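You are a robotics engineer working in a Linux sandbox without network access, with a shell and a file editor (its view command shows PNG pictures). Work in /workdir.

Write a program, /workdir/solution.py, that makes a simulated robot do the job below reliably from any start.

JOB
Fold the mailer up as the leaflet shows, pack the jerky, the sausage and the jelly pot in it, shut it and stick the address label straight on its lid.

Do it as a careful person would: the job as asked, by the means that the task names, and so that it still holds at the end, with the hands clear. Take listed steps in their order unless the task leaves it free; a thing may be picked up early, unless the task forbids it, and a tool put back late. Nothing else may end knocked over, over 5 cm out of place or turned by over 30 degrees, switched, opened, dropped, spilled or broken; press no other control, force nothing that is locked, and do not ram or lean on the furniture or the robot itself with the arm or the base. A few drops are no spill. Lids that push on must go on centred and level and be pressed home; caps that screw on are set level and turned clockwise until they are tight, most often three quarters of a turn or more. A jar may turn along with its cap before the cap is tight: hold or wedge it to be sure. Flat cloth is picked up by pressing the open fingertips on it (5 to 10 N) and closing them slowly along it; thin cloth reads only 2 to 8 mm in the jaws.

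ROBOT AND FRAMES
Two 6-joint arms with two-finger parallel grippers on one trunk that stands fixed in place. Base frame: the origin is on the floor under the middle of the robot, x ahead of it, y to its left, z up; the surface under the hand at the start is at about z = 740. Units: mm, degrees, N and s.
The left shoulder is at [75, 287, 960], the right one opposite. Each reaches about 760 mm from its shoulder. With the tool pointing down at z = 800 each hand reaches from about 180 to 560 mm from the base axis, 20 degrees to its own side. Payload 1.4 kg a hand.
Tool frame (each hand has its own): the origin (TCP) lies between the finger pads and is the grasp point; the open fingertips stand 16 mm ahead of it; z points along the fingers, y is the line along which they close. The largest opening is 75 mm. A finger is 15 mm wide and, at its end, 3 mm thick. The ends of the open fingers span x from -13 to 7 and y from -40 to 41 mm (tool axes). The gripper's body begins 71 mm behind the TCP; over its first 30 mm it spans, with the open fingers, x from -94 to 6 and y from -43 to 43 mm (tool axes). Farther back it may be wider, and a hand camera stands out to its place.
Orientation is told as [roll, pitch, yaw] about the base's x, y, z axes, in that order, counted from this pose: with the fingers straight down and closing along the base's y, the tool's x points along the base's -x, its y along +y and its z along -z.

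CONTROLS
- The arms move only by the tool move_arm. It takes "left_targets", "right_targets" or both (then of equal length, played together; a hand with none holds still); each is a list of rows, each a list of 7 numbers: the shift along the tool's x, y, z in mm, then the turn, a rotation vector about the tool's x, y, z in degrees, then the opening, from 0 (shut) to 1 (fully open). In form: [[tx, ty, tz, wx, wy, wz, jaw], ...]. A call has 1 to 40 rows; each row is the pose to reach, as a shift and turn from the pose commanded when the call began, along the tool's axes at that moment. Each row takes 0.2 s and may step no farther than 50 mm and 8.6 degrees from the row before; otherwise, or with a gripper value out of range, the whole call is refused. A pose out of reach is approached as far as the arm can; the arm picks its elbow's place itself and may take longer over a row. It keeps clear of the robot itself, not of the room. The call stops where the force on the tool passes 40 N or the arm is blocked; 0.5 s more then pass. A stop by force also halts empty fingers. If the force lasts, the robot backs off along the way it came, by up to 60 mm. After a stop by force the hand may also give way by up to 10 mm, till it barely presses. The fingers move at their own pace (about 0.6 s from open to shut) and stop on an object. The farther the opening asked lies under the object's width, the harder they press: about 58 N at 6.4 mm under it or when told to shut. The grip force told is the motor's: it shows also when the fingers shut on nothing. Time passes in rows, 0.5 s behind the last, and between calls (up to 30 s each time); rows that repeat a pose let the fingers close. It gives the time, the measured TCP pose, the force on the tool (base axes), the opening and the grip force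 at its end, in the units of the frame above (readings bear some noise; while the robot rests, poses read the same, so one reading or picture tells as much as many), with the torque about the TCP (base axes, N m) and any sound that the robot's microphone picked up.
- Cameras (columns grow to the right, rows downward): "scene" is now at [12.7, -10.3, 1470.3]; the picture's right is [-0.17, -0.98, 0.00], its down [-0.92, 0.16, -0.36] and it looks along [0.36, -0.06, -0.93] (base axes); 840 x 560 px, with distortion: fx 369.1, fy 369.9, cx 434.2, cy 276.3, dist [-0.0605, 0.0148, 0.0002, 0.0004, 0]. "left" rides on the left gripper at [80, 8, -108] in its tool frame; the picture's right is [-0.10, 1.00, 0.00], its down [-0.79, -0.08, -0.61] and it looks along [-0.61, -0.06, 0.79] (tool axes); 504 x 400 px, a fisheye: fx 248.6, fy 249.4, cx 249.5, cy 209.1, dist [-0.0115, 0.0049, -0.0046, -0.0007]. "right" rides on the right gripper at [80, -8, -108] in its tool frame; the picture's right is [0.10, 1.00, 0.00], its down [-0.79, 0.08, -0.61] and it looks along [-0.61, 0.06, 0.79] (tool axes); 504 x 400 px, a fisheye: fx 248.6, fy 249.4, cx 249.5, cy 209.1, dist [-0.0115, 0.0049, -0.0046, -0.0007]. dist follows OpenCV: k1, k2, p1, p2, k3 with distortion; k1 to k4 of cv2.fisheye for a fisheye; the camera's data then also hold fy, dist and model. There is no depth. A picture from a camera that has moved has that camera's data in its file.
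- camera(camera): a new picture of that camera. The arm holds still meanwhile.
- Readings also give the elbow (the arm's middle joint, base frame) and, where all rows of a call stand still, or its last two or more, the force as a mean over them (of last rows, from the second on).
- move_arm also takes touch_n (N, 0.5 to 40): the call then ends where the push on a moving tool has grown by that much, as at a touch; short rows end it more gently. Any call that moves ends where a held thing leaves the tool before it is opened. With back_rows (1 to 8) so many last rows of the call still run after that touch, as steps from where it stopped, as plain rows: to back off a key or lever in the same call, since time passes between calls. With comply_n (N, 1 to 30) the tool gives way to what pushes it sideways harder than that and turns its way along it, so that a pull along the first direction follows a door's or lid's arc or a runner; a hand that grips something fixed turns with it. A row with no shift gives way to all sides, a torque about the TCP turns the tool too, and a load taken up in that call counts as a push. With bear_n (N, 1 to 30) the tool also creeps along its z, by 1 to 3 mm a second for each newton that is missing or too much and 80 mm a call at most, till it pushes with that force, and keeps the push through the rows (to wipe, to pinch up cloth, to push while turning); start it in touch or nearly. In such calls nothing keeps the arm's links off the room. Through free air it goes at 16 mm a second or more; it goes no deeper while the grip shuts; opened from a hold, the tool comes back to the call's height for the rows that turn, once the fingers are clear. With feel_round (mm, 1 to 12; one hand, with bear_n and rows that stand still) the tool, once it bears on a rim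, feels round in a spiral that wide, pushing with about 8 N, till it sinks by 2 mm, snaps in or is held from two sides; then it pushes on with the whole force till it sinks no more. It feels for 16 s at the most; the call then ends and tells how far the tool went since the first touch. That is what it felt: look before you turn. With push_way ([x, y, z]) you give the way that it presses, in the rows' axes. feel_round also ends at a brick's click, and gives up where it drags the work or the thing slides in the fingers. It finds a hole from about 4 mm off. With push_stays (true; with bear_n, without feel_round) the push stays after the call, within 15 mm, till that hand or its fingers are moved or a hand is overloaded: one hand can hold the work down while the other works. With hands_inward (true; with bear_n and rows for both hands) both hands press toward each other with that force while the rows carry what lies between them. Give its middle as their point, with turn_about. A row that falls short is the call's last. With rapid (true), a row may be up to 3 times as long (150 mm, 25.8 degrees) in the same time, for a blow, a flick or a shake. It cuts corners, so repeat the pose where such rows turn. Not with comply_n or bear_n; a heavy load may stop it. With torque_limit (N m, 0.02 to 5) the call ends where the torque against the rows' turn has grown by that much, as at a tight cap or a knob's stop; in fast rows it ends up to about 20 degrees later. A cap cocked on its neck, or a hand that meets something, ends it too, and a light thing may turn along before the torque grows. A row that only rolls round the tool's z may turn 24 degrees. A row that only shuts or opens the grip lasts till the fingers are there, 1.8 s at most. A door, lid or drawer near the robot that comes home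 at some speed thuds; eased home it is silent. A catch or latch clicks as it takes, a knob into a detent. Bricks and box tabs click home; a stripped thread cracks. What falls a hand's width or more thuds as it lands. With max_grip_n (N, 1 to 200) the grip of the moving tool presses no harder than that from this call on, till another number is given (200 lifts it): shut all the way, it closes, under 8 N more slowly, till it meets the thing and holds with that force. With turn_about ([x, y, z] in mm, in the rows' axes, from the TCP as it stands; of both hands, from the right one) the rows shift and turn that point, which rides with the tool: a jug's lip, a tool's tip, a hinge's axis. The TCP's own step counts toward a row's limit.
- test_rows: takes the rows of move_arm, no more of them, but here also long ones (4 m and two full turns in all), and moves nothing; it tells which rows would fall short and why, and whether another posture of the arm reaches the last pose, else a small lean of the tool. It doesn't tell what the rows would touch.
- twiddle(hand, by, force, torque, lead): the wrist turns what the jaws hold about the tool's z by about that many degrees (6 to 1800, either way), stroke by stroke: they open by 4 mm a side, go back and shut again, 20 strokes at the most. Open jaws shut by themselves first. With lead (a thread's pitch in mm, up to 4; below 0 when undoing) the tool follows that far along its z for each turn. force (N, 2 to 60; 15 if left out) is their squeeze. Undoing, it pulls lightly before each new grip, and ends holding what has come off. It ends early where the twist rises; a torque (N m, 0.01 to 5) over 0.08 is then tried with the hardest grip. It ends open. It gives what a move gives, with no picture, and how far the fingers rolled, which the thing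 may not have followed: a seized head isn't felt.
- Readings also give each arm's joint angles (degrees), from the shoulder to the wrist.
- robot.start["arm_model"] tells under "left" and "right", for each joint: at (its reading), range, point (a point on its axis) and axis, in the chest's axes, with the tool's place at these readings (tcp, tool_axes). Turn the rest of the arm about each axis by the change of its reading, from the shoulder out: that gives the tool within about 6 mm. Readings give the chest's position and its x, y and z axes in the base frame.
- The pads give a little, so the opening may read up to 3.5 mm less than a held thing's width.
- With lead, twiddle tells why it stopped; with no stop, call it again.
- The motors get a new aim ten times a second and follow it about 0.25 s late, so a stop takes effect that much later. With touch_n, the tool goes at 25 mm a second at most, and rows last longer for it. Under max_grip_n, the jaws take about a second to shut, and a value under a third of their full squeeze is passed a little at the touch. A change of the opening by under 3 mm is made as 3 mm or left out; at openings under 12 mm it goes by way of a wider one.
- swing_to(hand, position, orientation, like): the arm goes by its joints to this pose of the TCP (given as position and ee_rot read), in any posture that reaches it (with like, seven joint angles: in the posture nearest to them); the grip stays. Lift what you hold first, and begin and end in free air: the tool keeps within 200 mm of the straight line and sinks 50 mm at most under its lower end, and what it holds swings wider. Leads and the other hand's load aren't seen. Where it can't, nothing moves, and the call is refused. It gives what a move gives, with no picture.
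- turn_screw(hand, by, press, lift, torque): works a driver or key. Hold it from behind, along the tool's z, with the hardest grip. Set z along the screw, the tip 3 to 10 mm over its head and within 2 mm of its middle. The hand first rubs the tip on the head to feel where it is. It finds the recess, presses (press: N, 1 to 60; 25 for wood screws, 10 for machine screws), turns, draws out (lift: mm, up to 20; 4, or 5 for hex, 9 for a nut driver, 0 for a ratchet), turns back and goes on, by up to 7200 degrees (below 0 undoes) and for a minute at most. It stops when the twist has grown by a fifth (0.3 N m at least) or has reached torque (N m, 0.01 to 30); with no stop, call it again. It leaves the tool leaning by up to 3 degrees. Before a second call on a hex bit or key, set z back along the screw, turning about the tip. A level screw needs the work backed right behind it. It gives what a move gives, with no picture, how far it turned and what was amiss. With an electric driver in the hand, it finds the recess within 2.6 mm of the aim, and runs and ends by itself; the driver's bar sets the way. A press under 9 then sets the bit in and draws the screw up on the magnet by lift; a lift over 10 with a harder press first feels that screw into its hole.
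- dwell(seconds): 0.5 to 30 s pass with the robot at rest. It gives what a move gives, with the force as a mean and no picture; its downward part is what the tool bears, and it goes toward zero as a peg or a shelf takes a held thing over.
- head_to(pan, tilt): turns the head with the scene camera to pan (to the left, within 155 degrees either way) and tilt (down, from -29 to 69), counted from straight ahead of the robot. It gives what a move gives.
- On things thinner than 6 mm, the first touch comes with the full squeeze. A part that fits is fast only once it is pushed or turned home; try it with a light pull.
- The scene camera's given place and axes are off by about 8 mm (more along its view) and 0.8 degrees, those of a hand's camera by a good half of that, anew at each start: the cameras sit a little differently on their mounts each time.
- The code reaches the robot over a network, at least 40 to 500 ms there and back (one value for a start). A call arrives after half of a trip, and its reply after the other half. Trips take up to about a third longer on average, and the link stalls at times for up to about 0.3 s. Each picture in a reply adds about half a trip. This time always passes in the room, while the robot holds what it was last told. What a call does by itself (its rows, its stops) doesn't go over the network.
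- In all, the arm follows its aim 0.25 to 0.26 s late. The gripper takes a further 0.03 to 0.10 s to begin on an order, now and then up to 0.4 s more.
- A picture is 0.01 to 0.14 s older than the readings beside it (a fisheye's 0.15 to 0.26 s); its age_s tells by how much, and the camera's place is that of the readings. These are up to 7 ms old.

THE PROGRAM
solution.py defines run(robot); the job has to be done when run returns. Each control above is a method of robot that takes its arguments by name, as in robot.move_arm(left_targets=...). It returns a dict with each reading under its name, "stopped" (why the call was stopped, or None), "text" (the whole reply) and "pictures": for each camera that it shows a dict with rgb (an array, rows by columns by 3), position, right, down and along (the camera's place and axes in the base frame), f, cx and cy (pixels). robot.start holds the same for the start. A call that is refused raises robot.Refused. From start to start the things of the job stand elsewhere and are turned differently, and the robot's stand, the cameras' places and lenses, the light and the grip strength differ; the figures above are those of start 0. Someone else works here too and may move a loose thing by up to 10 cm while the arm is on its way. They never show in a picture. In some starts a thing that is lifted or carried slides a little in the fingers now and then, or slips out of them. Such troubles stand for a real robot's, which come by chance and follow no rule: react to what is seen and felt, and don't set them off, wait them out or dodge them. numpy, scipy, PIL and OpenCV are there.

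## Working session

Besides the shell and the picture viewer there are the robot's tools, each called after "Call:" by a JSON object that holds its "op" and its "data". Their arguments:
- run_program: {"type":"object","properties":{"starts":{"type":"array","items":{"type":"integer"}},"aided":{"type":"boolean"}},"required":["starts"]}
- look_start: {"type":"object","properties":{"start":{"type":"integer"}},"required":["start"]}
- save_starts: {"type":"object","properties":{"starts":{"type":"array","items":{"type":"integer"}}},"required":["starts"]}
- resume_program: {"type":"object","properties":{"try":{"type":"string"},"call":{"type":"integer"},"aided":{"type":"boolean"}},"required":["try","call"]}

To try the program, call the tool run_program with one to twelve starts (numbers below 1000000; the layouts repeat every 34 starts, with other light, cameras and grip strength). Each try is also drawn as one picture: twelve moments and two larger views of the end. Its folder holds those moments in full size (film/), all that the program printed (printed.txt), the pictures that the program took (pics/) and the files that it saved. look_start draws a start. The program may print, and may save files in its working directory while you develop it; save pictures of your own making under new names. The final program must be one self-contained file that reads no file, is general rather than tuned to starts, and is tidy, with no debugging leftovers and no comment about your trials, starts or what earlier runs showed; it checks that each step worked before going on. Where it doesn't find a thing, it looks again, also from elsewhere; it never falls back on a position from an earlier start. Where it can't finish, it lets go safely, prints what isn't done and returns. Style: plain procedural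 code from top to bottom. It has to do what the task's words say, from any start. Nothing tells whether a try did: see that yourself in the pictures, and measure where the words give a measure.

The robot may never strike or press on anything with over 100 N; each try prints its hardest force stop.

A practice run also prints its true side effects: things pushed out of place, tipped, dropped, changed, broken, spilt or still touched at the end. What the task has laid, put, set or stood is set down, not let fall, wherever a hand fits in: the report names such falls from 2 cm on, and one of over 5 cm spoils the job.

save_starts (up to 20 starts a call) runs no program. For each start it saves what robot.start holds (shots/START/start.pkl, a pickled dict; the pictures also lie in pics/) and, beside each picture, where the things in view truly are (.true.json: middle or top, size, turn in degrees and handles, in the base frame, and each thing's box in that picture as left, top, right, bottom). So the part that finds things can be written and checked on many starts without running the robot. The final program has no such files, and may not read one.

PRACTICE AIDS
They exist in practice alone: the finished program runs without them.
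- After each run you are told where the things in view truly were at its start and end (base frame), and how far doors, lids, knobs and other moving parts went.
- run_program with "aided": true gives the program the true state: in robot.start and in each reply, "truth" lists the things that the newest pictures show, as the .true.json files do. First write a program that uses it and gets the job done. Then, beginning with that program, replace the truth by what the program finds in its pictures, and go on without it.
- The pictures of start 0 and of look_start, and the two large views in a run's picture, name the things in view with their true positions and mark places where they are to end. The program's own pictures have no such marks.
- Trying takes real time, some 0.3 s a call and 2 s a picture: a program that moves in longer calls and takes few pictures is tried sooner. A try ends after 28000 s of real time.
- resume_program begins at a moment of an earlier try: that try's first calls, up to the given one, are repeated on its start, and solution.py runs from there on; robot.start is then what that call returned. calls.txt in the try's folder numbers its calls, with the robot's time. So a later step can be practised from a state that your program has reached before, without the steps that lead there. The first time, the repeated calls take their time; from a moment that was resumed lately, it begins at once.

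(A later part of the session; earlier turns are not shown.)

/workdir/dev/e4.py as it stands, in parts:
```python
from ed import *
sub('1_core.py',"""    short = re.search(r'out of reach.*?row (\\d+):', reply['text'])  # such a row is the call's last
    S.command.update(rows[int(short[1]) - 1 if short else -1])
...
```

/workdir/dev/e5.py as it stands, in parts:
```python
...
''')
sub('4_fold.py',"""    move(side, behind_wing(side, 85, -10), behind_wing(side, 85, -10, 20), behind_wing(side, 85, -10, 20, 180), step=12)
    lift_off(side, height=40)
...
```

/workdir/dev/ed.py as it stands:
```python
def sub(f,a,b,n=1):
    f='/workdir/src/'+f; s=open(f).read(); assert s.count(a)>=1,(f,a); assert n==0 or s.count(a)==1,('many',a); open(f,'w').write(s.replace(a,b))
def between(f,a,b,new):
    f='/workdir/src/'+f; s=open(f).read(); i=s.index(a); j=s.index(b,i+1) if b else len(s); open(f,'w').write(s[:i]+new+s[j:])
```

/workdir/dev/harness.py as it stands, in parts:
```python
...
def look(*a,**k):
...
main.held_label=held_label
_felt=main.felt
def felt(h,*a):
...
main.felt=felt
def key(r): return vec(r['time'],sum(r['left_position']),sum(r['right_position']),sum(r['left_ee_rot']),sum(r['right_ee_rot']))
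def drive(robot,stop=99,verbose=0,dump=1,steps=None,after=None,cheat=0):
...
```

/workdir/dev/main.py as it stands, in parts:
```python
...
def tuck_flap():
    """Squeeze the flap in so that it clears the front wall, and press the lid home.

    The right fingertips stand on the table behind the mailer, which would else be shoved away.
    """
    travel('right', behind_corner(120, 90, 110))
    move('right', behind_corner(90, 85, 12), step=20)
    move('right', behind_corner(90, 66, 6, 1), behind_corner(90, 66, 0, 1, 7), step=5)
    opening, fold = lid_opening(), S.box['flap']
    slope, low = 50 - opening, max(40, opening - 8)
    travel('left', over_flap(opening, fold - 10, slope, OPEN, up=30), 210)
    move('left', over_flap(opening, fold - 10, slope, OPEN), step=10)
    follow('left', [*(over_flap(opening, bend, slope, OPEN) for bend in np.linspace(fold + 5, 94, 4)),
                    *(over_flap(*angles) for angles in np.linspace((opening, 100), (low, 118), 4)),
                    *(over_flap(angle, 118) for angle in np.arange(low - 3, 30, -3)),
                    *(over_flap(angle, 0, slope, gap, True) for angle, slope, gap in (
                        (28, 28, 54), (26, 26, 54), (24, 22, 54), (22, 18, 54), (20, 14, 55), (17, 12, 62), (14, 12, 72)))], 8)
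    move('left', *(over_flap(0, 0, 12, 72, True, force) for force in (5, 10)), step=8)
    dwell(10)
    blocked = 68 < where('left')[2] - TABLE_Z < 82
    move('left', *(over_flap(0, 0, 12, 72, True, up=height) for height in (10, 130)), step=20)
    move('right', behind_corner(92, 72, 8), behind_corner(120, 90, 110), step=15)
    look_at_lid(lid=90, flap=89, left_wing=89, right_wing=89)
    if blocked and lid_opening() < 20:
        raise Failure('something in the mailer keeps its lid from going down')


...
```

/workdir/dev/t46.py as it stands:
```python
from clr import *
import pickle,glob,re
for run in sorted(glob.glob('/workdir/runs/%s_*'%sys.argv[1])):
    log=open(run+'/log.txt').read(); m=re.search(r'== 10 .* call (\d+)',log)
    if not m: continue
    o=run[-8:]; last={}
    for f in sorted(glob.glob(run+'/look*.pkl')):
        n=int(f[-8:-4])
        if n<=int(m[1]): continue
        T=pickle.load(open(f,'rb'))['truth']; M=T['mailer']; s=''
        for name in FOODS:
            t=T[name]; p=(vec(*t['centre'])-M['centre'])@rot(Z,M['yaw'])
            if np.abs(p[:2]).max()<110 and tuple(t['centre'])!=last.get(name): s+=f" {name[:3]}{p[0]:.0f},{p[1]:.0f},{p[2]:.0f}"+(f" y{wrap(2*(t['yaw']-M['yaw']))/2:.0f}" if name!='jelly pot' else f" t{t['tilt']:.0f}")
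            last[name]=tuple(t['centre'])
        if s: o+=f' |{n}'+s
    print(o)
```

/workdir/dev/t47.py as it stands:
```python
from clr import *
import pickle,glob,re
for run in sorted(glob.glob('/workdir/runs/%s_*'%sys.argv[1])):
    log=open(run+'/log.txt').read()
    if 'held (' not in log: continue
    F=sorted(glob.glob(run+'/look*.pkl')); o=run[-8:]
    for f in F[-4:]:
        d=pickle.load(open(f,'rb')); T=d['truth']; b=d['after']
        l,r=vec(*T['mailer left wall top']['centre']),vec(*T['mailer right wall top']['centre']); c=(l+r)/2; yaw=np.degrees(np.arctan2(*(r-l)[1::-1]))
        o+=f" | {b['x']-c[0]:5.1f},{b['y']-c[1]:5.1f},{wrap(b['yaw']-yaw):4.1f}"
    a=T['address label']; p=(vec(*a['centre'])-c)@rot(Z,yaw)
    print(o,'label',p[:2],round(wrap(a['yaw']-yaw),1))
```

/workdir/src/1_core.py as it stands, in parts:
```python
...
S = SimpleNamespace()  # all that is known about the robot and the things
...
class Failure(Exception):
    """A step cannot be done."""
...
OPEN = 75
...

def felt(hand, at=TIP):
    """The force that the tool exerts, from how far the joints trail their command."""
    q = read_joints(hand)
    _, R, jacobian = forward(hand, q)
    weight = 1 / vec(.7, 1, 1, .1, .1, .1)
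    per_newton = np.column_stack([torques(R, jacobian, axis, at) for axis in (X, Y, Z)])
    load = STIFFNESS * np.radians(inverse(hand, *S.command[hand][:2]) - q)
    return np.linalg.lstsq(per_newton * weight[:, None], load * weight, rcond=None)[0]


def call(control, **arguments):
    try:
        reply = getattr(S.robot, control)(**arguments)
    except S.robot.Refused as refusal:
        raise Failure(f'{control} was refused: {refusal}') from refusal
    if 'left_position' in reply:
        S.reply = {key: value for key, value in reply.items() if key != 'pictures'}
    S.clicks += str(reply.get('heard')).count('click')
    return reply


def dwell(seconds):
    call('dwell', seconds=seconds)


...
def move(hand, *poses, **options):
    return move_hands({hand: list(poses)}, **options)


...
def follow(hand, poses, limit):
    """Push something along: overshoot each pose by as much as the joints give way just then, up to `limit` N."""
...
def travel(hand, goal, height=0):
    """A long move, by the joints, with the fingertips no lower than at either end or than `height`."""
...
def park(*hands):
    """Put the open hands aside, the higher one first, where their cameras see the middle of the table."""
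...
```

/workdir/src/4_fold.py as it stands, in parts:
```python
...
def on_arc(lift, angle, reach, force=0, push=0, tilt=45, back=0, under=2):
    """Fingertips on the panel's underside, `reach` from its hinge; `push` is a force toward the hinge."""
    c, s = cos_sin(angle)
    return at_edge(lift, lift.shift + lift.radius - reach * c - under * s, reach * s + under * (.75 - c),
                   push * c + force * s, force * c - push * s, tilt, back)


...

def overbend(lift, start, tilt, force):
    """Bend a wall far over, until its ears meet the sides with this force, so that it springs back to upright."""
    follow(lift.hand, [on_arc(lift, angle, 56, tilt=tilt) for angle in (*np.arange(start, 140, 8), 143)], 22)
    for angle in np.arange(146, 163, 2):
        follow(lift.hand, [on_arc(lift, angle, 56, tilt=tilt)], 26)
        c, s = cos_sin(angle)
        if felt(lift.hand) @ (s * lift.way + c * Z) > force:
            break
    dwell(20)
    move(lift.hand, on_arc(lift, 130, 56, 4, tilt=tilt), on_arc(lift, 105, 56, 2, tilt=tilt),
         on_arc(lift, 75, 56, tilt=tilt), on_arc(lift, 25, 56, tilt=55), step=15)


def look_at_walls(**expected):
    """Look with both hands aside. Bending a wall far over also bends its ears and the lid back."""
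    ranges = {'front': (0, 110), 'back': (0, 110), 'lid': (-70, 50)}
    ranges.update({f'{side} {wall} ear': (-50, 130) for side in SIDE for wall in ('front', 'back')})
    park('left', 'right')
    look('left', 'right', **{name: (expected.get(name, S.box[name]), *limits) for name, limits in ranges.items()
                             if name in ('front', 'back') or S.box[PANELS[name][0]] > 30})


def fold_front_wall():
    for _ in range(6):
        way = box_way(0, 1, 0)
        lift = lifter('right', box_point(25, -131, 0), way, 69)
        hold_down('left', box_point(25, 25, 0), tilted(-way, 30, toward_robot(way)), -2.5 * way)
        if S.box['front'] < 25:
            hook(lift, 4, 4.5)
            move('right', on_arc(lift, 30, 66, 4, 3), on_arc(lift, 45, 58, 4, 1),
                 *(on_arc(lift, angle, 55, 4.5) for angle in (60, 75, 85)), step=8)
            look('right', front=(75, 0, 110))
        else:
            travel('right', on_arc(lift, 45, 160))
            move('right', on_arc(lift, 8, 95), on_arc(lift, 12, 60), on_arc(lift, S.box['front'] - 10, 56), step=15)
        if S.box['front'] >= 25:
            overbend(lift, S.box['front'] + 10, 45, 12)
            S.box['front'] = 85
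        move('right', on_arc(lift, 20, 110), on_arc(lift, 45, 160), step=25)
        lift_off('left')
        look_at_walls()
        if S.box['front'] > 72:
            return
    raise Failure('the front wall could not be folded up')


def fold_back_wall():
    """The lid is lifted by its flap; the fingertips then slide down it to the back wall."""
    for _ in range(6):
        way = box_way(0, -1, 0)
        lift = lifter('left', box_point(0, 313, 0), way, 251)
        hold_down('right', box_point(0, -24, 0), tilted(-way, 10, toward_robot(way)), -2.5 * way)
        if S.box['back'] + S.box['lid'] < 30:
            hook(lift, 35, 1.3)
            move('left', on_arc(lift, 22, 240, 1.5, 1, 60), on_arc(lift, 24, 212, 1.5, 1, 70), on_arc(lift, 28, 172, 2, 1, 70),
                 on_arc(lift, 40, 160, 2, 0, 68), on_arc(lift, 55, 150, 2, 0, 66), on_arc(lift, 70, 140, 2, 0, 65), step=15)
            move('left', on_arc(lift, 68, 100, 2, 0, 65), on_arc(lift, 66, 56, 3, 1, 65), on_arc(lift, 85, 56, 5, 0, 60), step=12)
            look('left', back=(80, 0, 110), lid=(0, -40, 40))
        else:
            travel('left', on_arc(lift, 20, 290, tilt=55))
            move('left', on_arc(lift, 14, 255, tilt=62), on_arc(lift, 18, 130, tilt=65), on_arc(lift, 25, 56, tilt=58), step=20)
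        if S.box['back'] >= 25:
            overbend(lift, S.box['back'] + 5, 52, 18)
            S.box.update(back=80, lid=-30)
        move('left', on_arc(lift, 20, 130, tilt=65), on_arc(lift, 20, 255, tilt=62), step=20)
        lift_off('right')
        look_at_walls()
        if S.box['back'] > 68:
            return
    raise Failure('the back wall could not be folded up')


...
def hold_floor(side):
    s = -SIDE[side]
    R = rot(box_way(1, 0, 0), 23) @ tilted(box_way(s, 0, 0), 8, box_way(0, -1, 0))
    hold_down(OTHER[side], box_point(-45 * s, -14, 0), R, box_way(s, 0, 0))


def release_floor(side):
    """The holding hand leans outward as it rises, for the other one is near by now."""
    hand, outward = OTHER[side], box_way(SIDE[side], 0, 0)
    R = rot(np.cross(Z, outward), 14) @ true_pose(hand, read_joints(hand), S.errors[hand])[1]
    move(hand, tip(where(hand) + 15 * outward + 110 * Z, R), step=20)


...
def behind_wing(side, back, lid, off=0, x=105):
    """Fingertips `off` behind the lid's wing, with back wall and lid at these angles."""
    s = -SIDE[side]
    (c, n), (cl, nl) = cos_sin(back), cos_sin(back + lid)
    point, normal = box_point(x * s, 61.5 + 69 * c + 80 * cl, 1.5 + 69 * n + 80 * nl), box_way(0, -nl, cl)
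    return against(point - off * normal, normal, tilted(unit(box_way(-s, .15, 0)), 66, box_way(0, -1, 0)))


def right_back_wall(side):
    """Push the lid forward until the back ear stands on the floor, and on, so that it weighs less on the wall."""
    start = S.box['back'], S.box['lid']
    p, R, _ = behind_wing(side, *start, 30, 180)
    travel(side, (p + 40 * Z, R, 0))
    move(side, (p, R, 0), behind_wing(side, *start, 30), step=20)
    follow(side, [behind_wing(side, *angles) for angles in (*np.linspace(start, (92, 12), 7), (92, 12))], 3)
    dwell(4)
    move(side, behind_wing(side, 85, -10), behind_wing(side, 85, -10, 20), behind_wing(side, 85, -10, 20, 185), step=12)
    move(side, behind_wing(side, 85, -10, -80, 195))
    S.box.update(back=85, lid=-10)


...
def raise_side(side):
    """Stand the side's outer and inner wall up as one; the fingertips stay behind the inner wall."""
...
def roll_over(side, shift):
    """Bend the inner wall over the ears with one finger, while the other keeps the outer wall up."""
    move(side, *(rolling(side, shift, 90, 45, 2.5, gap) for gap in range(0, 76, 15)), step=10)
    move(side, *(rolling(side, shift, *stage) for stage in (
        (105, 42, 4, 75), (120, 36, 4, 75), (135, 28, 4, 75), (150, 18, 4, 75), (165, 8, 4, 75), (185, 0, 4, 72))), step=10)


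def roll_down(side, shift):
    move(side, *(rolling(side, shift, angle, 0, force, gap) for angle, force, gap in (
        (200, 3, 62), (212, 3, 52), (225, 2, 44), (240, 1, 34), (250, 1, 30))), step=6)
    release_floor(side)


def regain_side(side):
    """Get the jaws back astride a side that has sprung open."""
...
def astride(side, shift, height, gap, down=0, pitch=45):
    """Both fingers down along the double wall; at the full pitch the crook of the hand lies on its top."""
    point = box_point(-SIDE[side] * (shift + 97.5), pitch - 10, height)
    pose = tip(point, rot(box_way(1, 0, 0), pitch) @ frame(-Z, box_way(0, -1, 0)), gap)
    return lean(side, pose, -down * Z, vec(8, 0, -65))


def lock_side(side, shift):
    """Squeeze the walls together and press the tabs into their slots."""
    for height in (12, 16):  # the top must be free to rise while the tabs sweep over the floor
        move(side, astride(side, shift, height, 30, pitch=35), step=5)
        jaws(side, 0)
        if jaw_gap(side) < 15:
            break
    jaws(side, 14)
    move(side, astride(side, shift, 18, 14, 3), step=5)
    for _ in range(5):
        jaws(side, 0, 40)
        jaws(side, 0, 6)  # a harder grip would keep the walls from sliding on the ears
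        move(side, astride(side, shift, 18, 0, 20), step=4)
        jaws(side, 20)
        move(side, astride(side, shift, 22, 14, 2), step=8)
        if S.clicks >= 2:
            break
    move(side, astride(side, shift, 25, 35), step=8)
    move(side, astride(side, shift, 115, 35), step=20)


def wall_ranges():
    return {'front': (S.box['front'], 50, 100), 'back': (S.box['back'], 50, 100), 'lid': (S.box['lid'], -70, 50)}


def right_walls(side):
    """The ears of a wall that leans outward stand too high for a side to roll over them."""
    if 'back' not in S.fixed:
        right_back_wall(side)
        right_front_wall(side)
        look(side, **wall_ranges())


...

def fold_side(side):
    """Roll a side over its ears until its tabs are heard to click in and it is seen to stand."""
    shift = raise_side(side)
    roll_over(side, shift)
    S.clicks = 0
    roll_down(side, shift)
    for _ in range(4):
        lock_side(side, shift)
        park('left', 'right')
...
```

```bash
cd /workdir/dev; cat > e9.py <<'E'
from ed import *
between('4_fold.py','def overbend','def look_at_walls','''def overbend(lift, start, end, tilt):
    """Hold a wall bent far over, its ears giving way against the sides, so that it springs back to upright."""
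    angles = *np.arange(start, 140, 8), 143, *range(146, end, 2)
    follow(lift.hand, [on_arc(lift, angle, 56, tilt=tilt) for angle in angles], 24)
    for _ in range(6):
        follow(lift.hand, [on_arc(lift, end, 56, tilt=tilt)], 26)
        dwell(3)
    move(lift.hand, on_arc(lift, 130, 56, 4, tilt=tilt), on_arc(lift, 105, 56, 2, tilt=tilt),
         on_arc(lift, 75, 56, tilt=tilt), on_arc(lift, 25, 56, tilt=55), step=15)


''')
sub('4_fold.py',"overbend(lift, S.box['front'] + 10, 45, 12)","overbend(lift, S.box['front'] + 10, 151, 45)")
sub('4_fold.py',"overbend(lift, S.box['back'] + 5, 52, 18)","overbend(lift, S.box['back'] + 5, 156, 52)")
between('1_core.py','def felt','def call','')
sub('4_fold.py',"""    dwell(4)
    move(side, behind_wing(side, 85, -10)""","""    dwell(10)
    move(side, behind_wing(side, 85, -10)""")
sub('4_fold.py',"""    move(side, astride(side, shift, 25, 35), step=8)
    move(side, astride(side, shift, 115, 35), step=20)
""","""    gap = 35 if S.clicks else OPEN  # a side that springs open in narrow jaws would rise with them
    move(side, astride(side, shift, 25, gap), step=8)
    move(side, astride(side, shift, 115, gap), step=15)
""")
s=open('../src/4_fold.py').read(); s=s[:s.index('def fold_side')]+'''def roll_down_again(side):
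    """Right the walls, and bring the jaws astride a side that is not locked, whether it stands or has sprung open."""
    standing = S.box[side + ' outer'] > 75
    sprung = {side + ' outer': (50, 20, 95), side + ' top': (40, 10, 100), side + ' inner': (70, 30, 120)}
    look('left', 'right', **wall_ranges(), **{} if standing else sprung)
    hold_floor(side)
    right_walls(side)
    if standing:
        release_floor(side)
        travel(side, astride(side, 0, 115, 50, pitch=35))
        move(side, astride(side, 0, 20, 50, pitch=35), step=15)
    else:
        regain_side(side)
        roll_down(side, 0)


def fold_side(side):
    """Roll a side over its ears until its tabs are heard to click in and it is seen to stand."""
    shift = raise_side(side)
    roll_over(side, shift)
    for again in range(4):
        S.clicks = 0
        if again:
            roll_down_again(side)
        else:
            roll_down(side, shift)
        lock_side(side, 0 if again else shift)
        park('left', 'right')
        locked = {side + ' ' + part: 90 for part in ('outer', 'top', 'inner', 'front ear', 'back ear')}
        S.box.update(locked, front=88, back=88)
        look('left', 'right', lid=(S.box['lid'], -70, 50), **{side + '_outer': (90, 20, 95)})
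        if S.clicks and S.box[side + ' outer'] > 75:
            S.fixed.update(locked, front=88, back=88)
            return S.box.update(S.fixed)
    raise Failure(f'the {side} side could not be locked')


'''
open('../src/4_fold.py','w').write(s)
E
python e9.py; python build.py; python - <<'E'
s=open('/workdir/dev/harness.py').read()
a=s.index('_felt=main.felt'); b=s.index('def key(r)')
open('/workdir/dev/harness.py','w').write(s[:a]+s[b:])
E
python -c "import harness"; cat ed.py; tail -5 ../src/4_fold.py; sed -n '/^def torques/,/^def joint_error/p' ../src/1_core.py; python t46.py 116; python t47.py 116
```

```text
def sub(f,a,b,n=1):
    f='/workdir/src/'+f; s=open(f).read(); assert s.count(a)>=1,(f,a); assert n==0 or s.count(a)==1,('many',a); open(f,'w').write(s.replace(a,b))
def between(f,a,b,new):
    f='/workdir/src/'+f; s=open(f).read(); i=s.index(a); j=s.index(b,i+1) if b else len(s); open(f,'w').write(s[:i]+new+s[j:])
            S.fixed.update(locked, front=88, back=88)
            return S.box.update(S.fixed)
    raise Failure(f'the {side} side could not be locked')


def torques(R, jacobian, force, at):
    return jacobian.T @ np.r_[force, np.cross(R @ at / 1000, force)]


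def joint_error(hand, q, errors):
_start38 |577 sau-11,41,19 y0 jer6,-14,11 y0 |597 jel3,-20,41 t0 |618 sau-11,41,20 y0 jer6,-14,12 y1 jel4,-21,41 t0 |638 sau-11,38,20 y1 jer7,-16,12 y1 jel4,-23,41 t0 |652 sau-12,39,20 y0 jer5,-15,12 y1 jel2,-22,41 t0 |687 jer6,-16,12 y1 jel3,-20,41 t0
_start42 |592 sau-11,41,19 y0 jer5,-12,11 y0 |612 jel3,-17,41 t0 |633 sau-12,40,20 y0 jer5,-12,12 y0 jel2,-17,41 t0 |649 sau-12,39,20 y0 jer5,-13,12 y0 jel2,-19,41 t0 |663 sau-12,39,20 y0 jer5,-13,12 y0 jel2,-19,41 t0 |699 jer5,-14,12 y0 jel3,-19,41 t0
_start45 |552 sau-11,41,20 y0 jer3,-14,12 y1 |572 jel2,-18,41 t0 |593 sau-11,41,20 y0 jer4,-14,12 y1 jel2,-18,41 t0 |613 sau-11,40,20 y-1 jer3,-15,12 y1 jel1,-19,41 t0 |627 sau-12,40,20 y0 jer3,-15,12 y1 jel2,-19,41 t0 |661 jer3,-15,12 y1 jel1,-19,41 t0
_start51 |565 sau-16,42,20 y0 jer0,-13,12 y1 |585 jel-1,-14,41 t0 |606 sau-15,41,20 y0 jer0,-13,12 y1 jel-1,-14,41 t0 |622 sau-15,40,20 y0 jer1,-15,12 y1 jel-0,-16,41 t0 |636 sau-15,41,20 y0 jer-0,-14,12 y1 jel-1,-15,41 t0 |670 jer-0,-14,12 y1 jel-0,-15,41 t0
_start54 |594 sau-14,41,20 y0 jer-2,-12,12 y0 |614 jel-0,-11,41 t0 |635 sau-14,41,20 y0 jer-1,-12,12 y0 jel-0,-11,41 t0 |651 sau-14,39,20 y0 jer-2,-14,12 y1 jel-0,-13,41 t0 |665 sau-14,40,20 y0 jer-2,-13,12 y1 jel-0,-12,41 t0 |700 jer-3,-14,12 y1 jel-1,-13,41 t0
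_start55 |670 sau-9,41,20 y1 jer3,-14,12 y1 |690 jel5,-18,41 t0 |711 sau-8,41,20 y0 jer4,-13,12 y0 jel5,-16,41 t0 |731 sau-8,40,20 y1 jer5,-16,12 y1 jel6,-20,41 t0 |745 sau-8,40,20 y0 jer5,-16,12 y0 jel6,-19,41 t0 |780 jer4,-16,12 y1 jel6,-20,41 t0
_start56 |620 sau-11,41,20 y0 jer6,-11,12 y0 |640 jel3,-12,41 t0 |661 sau-11,41,20 y0 jer6,-11,12 y-1 jel3,-12,41 t0 |677 sau-11,37,20 y0 jer5,-17,12 y-1 jel3,-18,41 t0 |691 sau-11,37,20 y1 jer6,-17,12 y0 jel3,-17,41 t0 |726 jer6,-17,12 y-1 jel3,-17,41 t0
_start57 |560 sau-18,42,20 y0 jer-3,-13,12 y1 |580 jel-1,-14,41 t0 |601 sau-19,41,20 y0 jer-3,-13,12 y1 jel-1,-15,41 t0 |621 sau-19,40,20 y0 jer-3,-15,12 y1 jel-1,-17,41 t0 |635 sau-19,39,20 y0 jer-3,-16,12 y1 jel-1,-17,41 t0 |670 jer-2,-16,12 y1 jel-0,-17,41 t0
_start38 |  -0.6, -2.5, 0.3 |  -0.6, -3.1, 0.7 |  -0.1, -1.9, 0.1 |  -0.1, -3.5,-0.1 label [24.5 -1. ] 0.7
_start42 |  -2.6, -1.5,-0.3 |  -1.9, -2.7, 0.0 |  -2.4,  0.3, 0.7 |  -2.7, -1.9, 0.3 label [23.5  0.4] 0.4
_start45 |   2.3, -1.0, 0.3 |   2.6, -1.3, 0.4 |   2.3,  0.6, 0.0 |   1.9, -0.6, 0.1 label [24.4 -2. ] -0.3
_start51 |  -1.0, -4.6,-0.1 |  -0.5, -4.5, 0.4 |  -0.6, -4.3, 0.4 |  -0.3, -4.8, 0.1 label [25.5  0.1] 0.8
_start54 |  -0.8, -3.4,-0.7 |  -0.8, -3.4,-0.5 |   0.6, -2.3,-0.0 |   0.5, -3.3,-0.2 label [25.5 -1.3] 0.1
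_start55 |   1.0, -3.6, 0.7 |   2.0, -4.0, 0.4 |   3.3, -2.1, 0.3 |   2.7, -3.7, 0.3 label [23.6  3.7] 0.9
_start56 |   0.2,  4.6, 0.7 |   1.0,  3.6, 0.6 |   1.9,  3.1, 0.9 |   1.6,  4.9, 0.4 label [23.8 -4.2] 0.1
_start57 |  -0.6,  5.6, 0.6 |   0.4,  5.4, 1.1 |   0.6,  6.9, 0.7 |   0.1,  5.6, 0.7 label [26.4 -2.7] -0.6
```

```bash
cd /workdir; ls; wc -l src/*.py dev/main.py
```

```text
dev
pics
runs
shots
solution.py
src
start0
   369 src/1_core.py
   531 src/2_vision.py
   326 src/3_room.py
   422 src/4_fold.py
    61 src/5_pack.py
   202 src/6_close.py
   193 src/7_label.py
    51 src/9_run.py
  2155 dev/main.py
  4310 total
```

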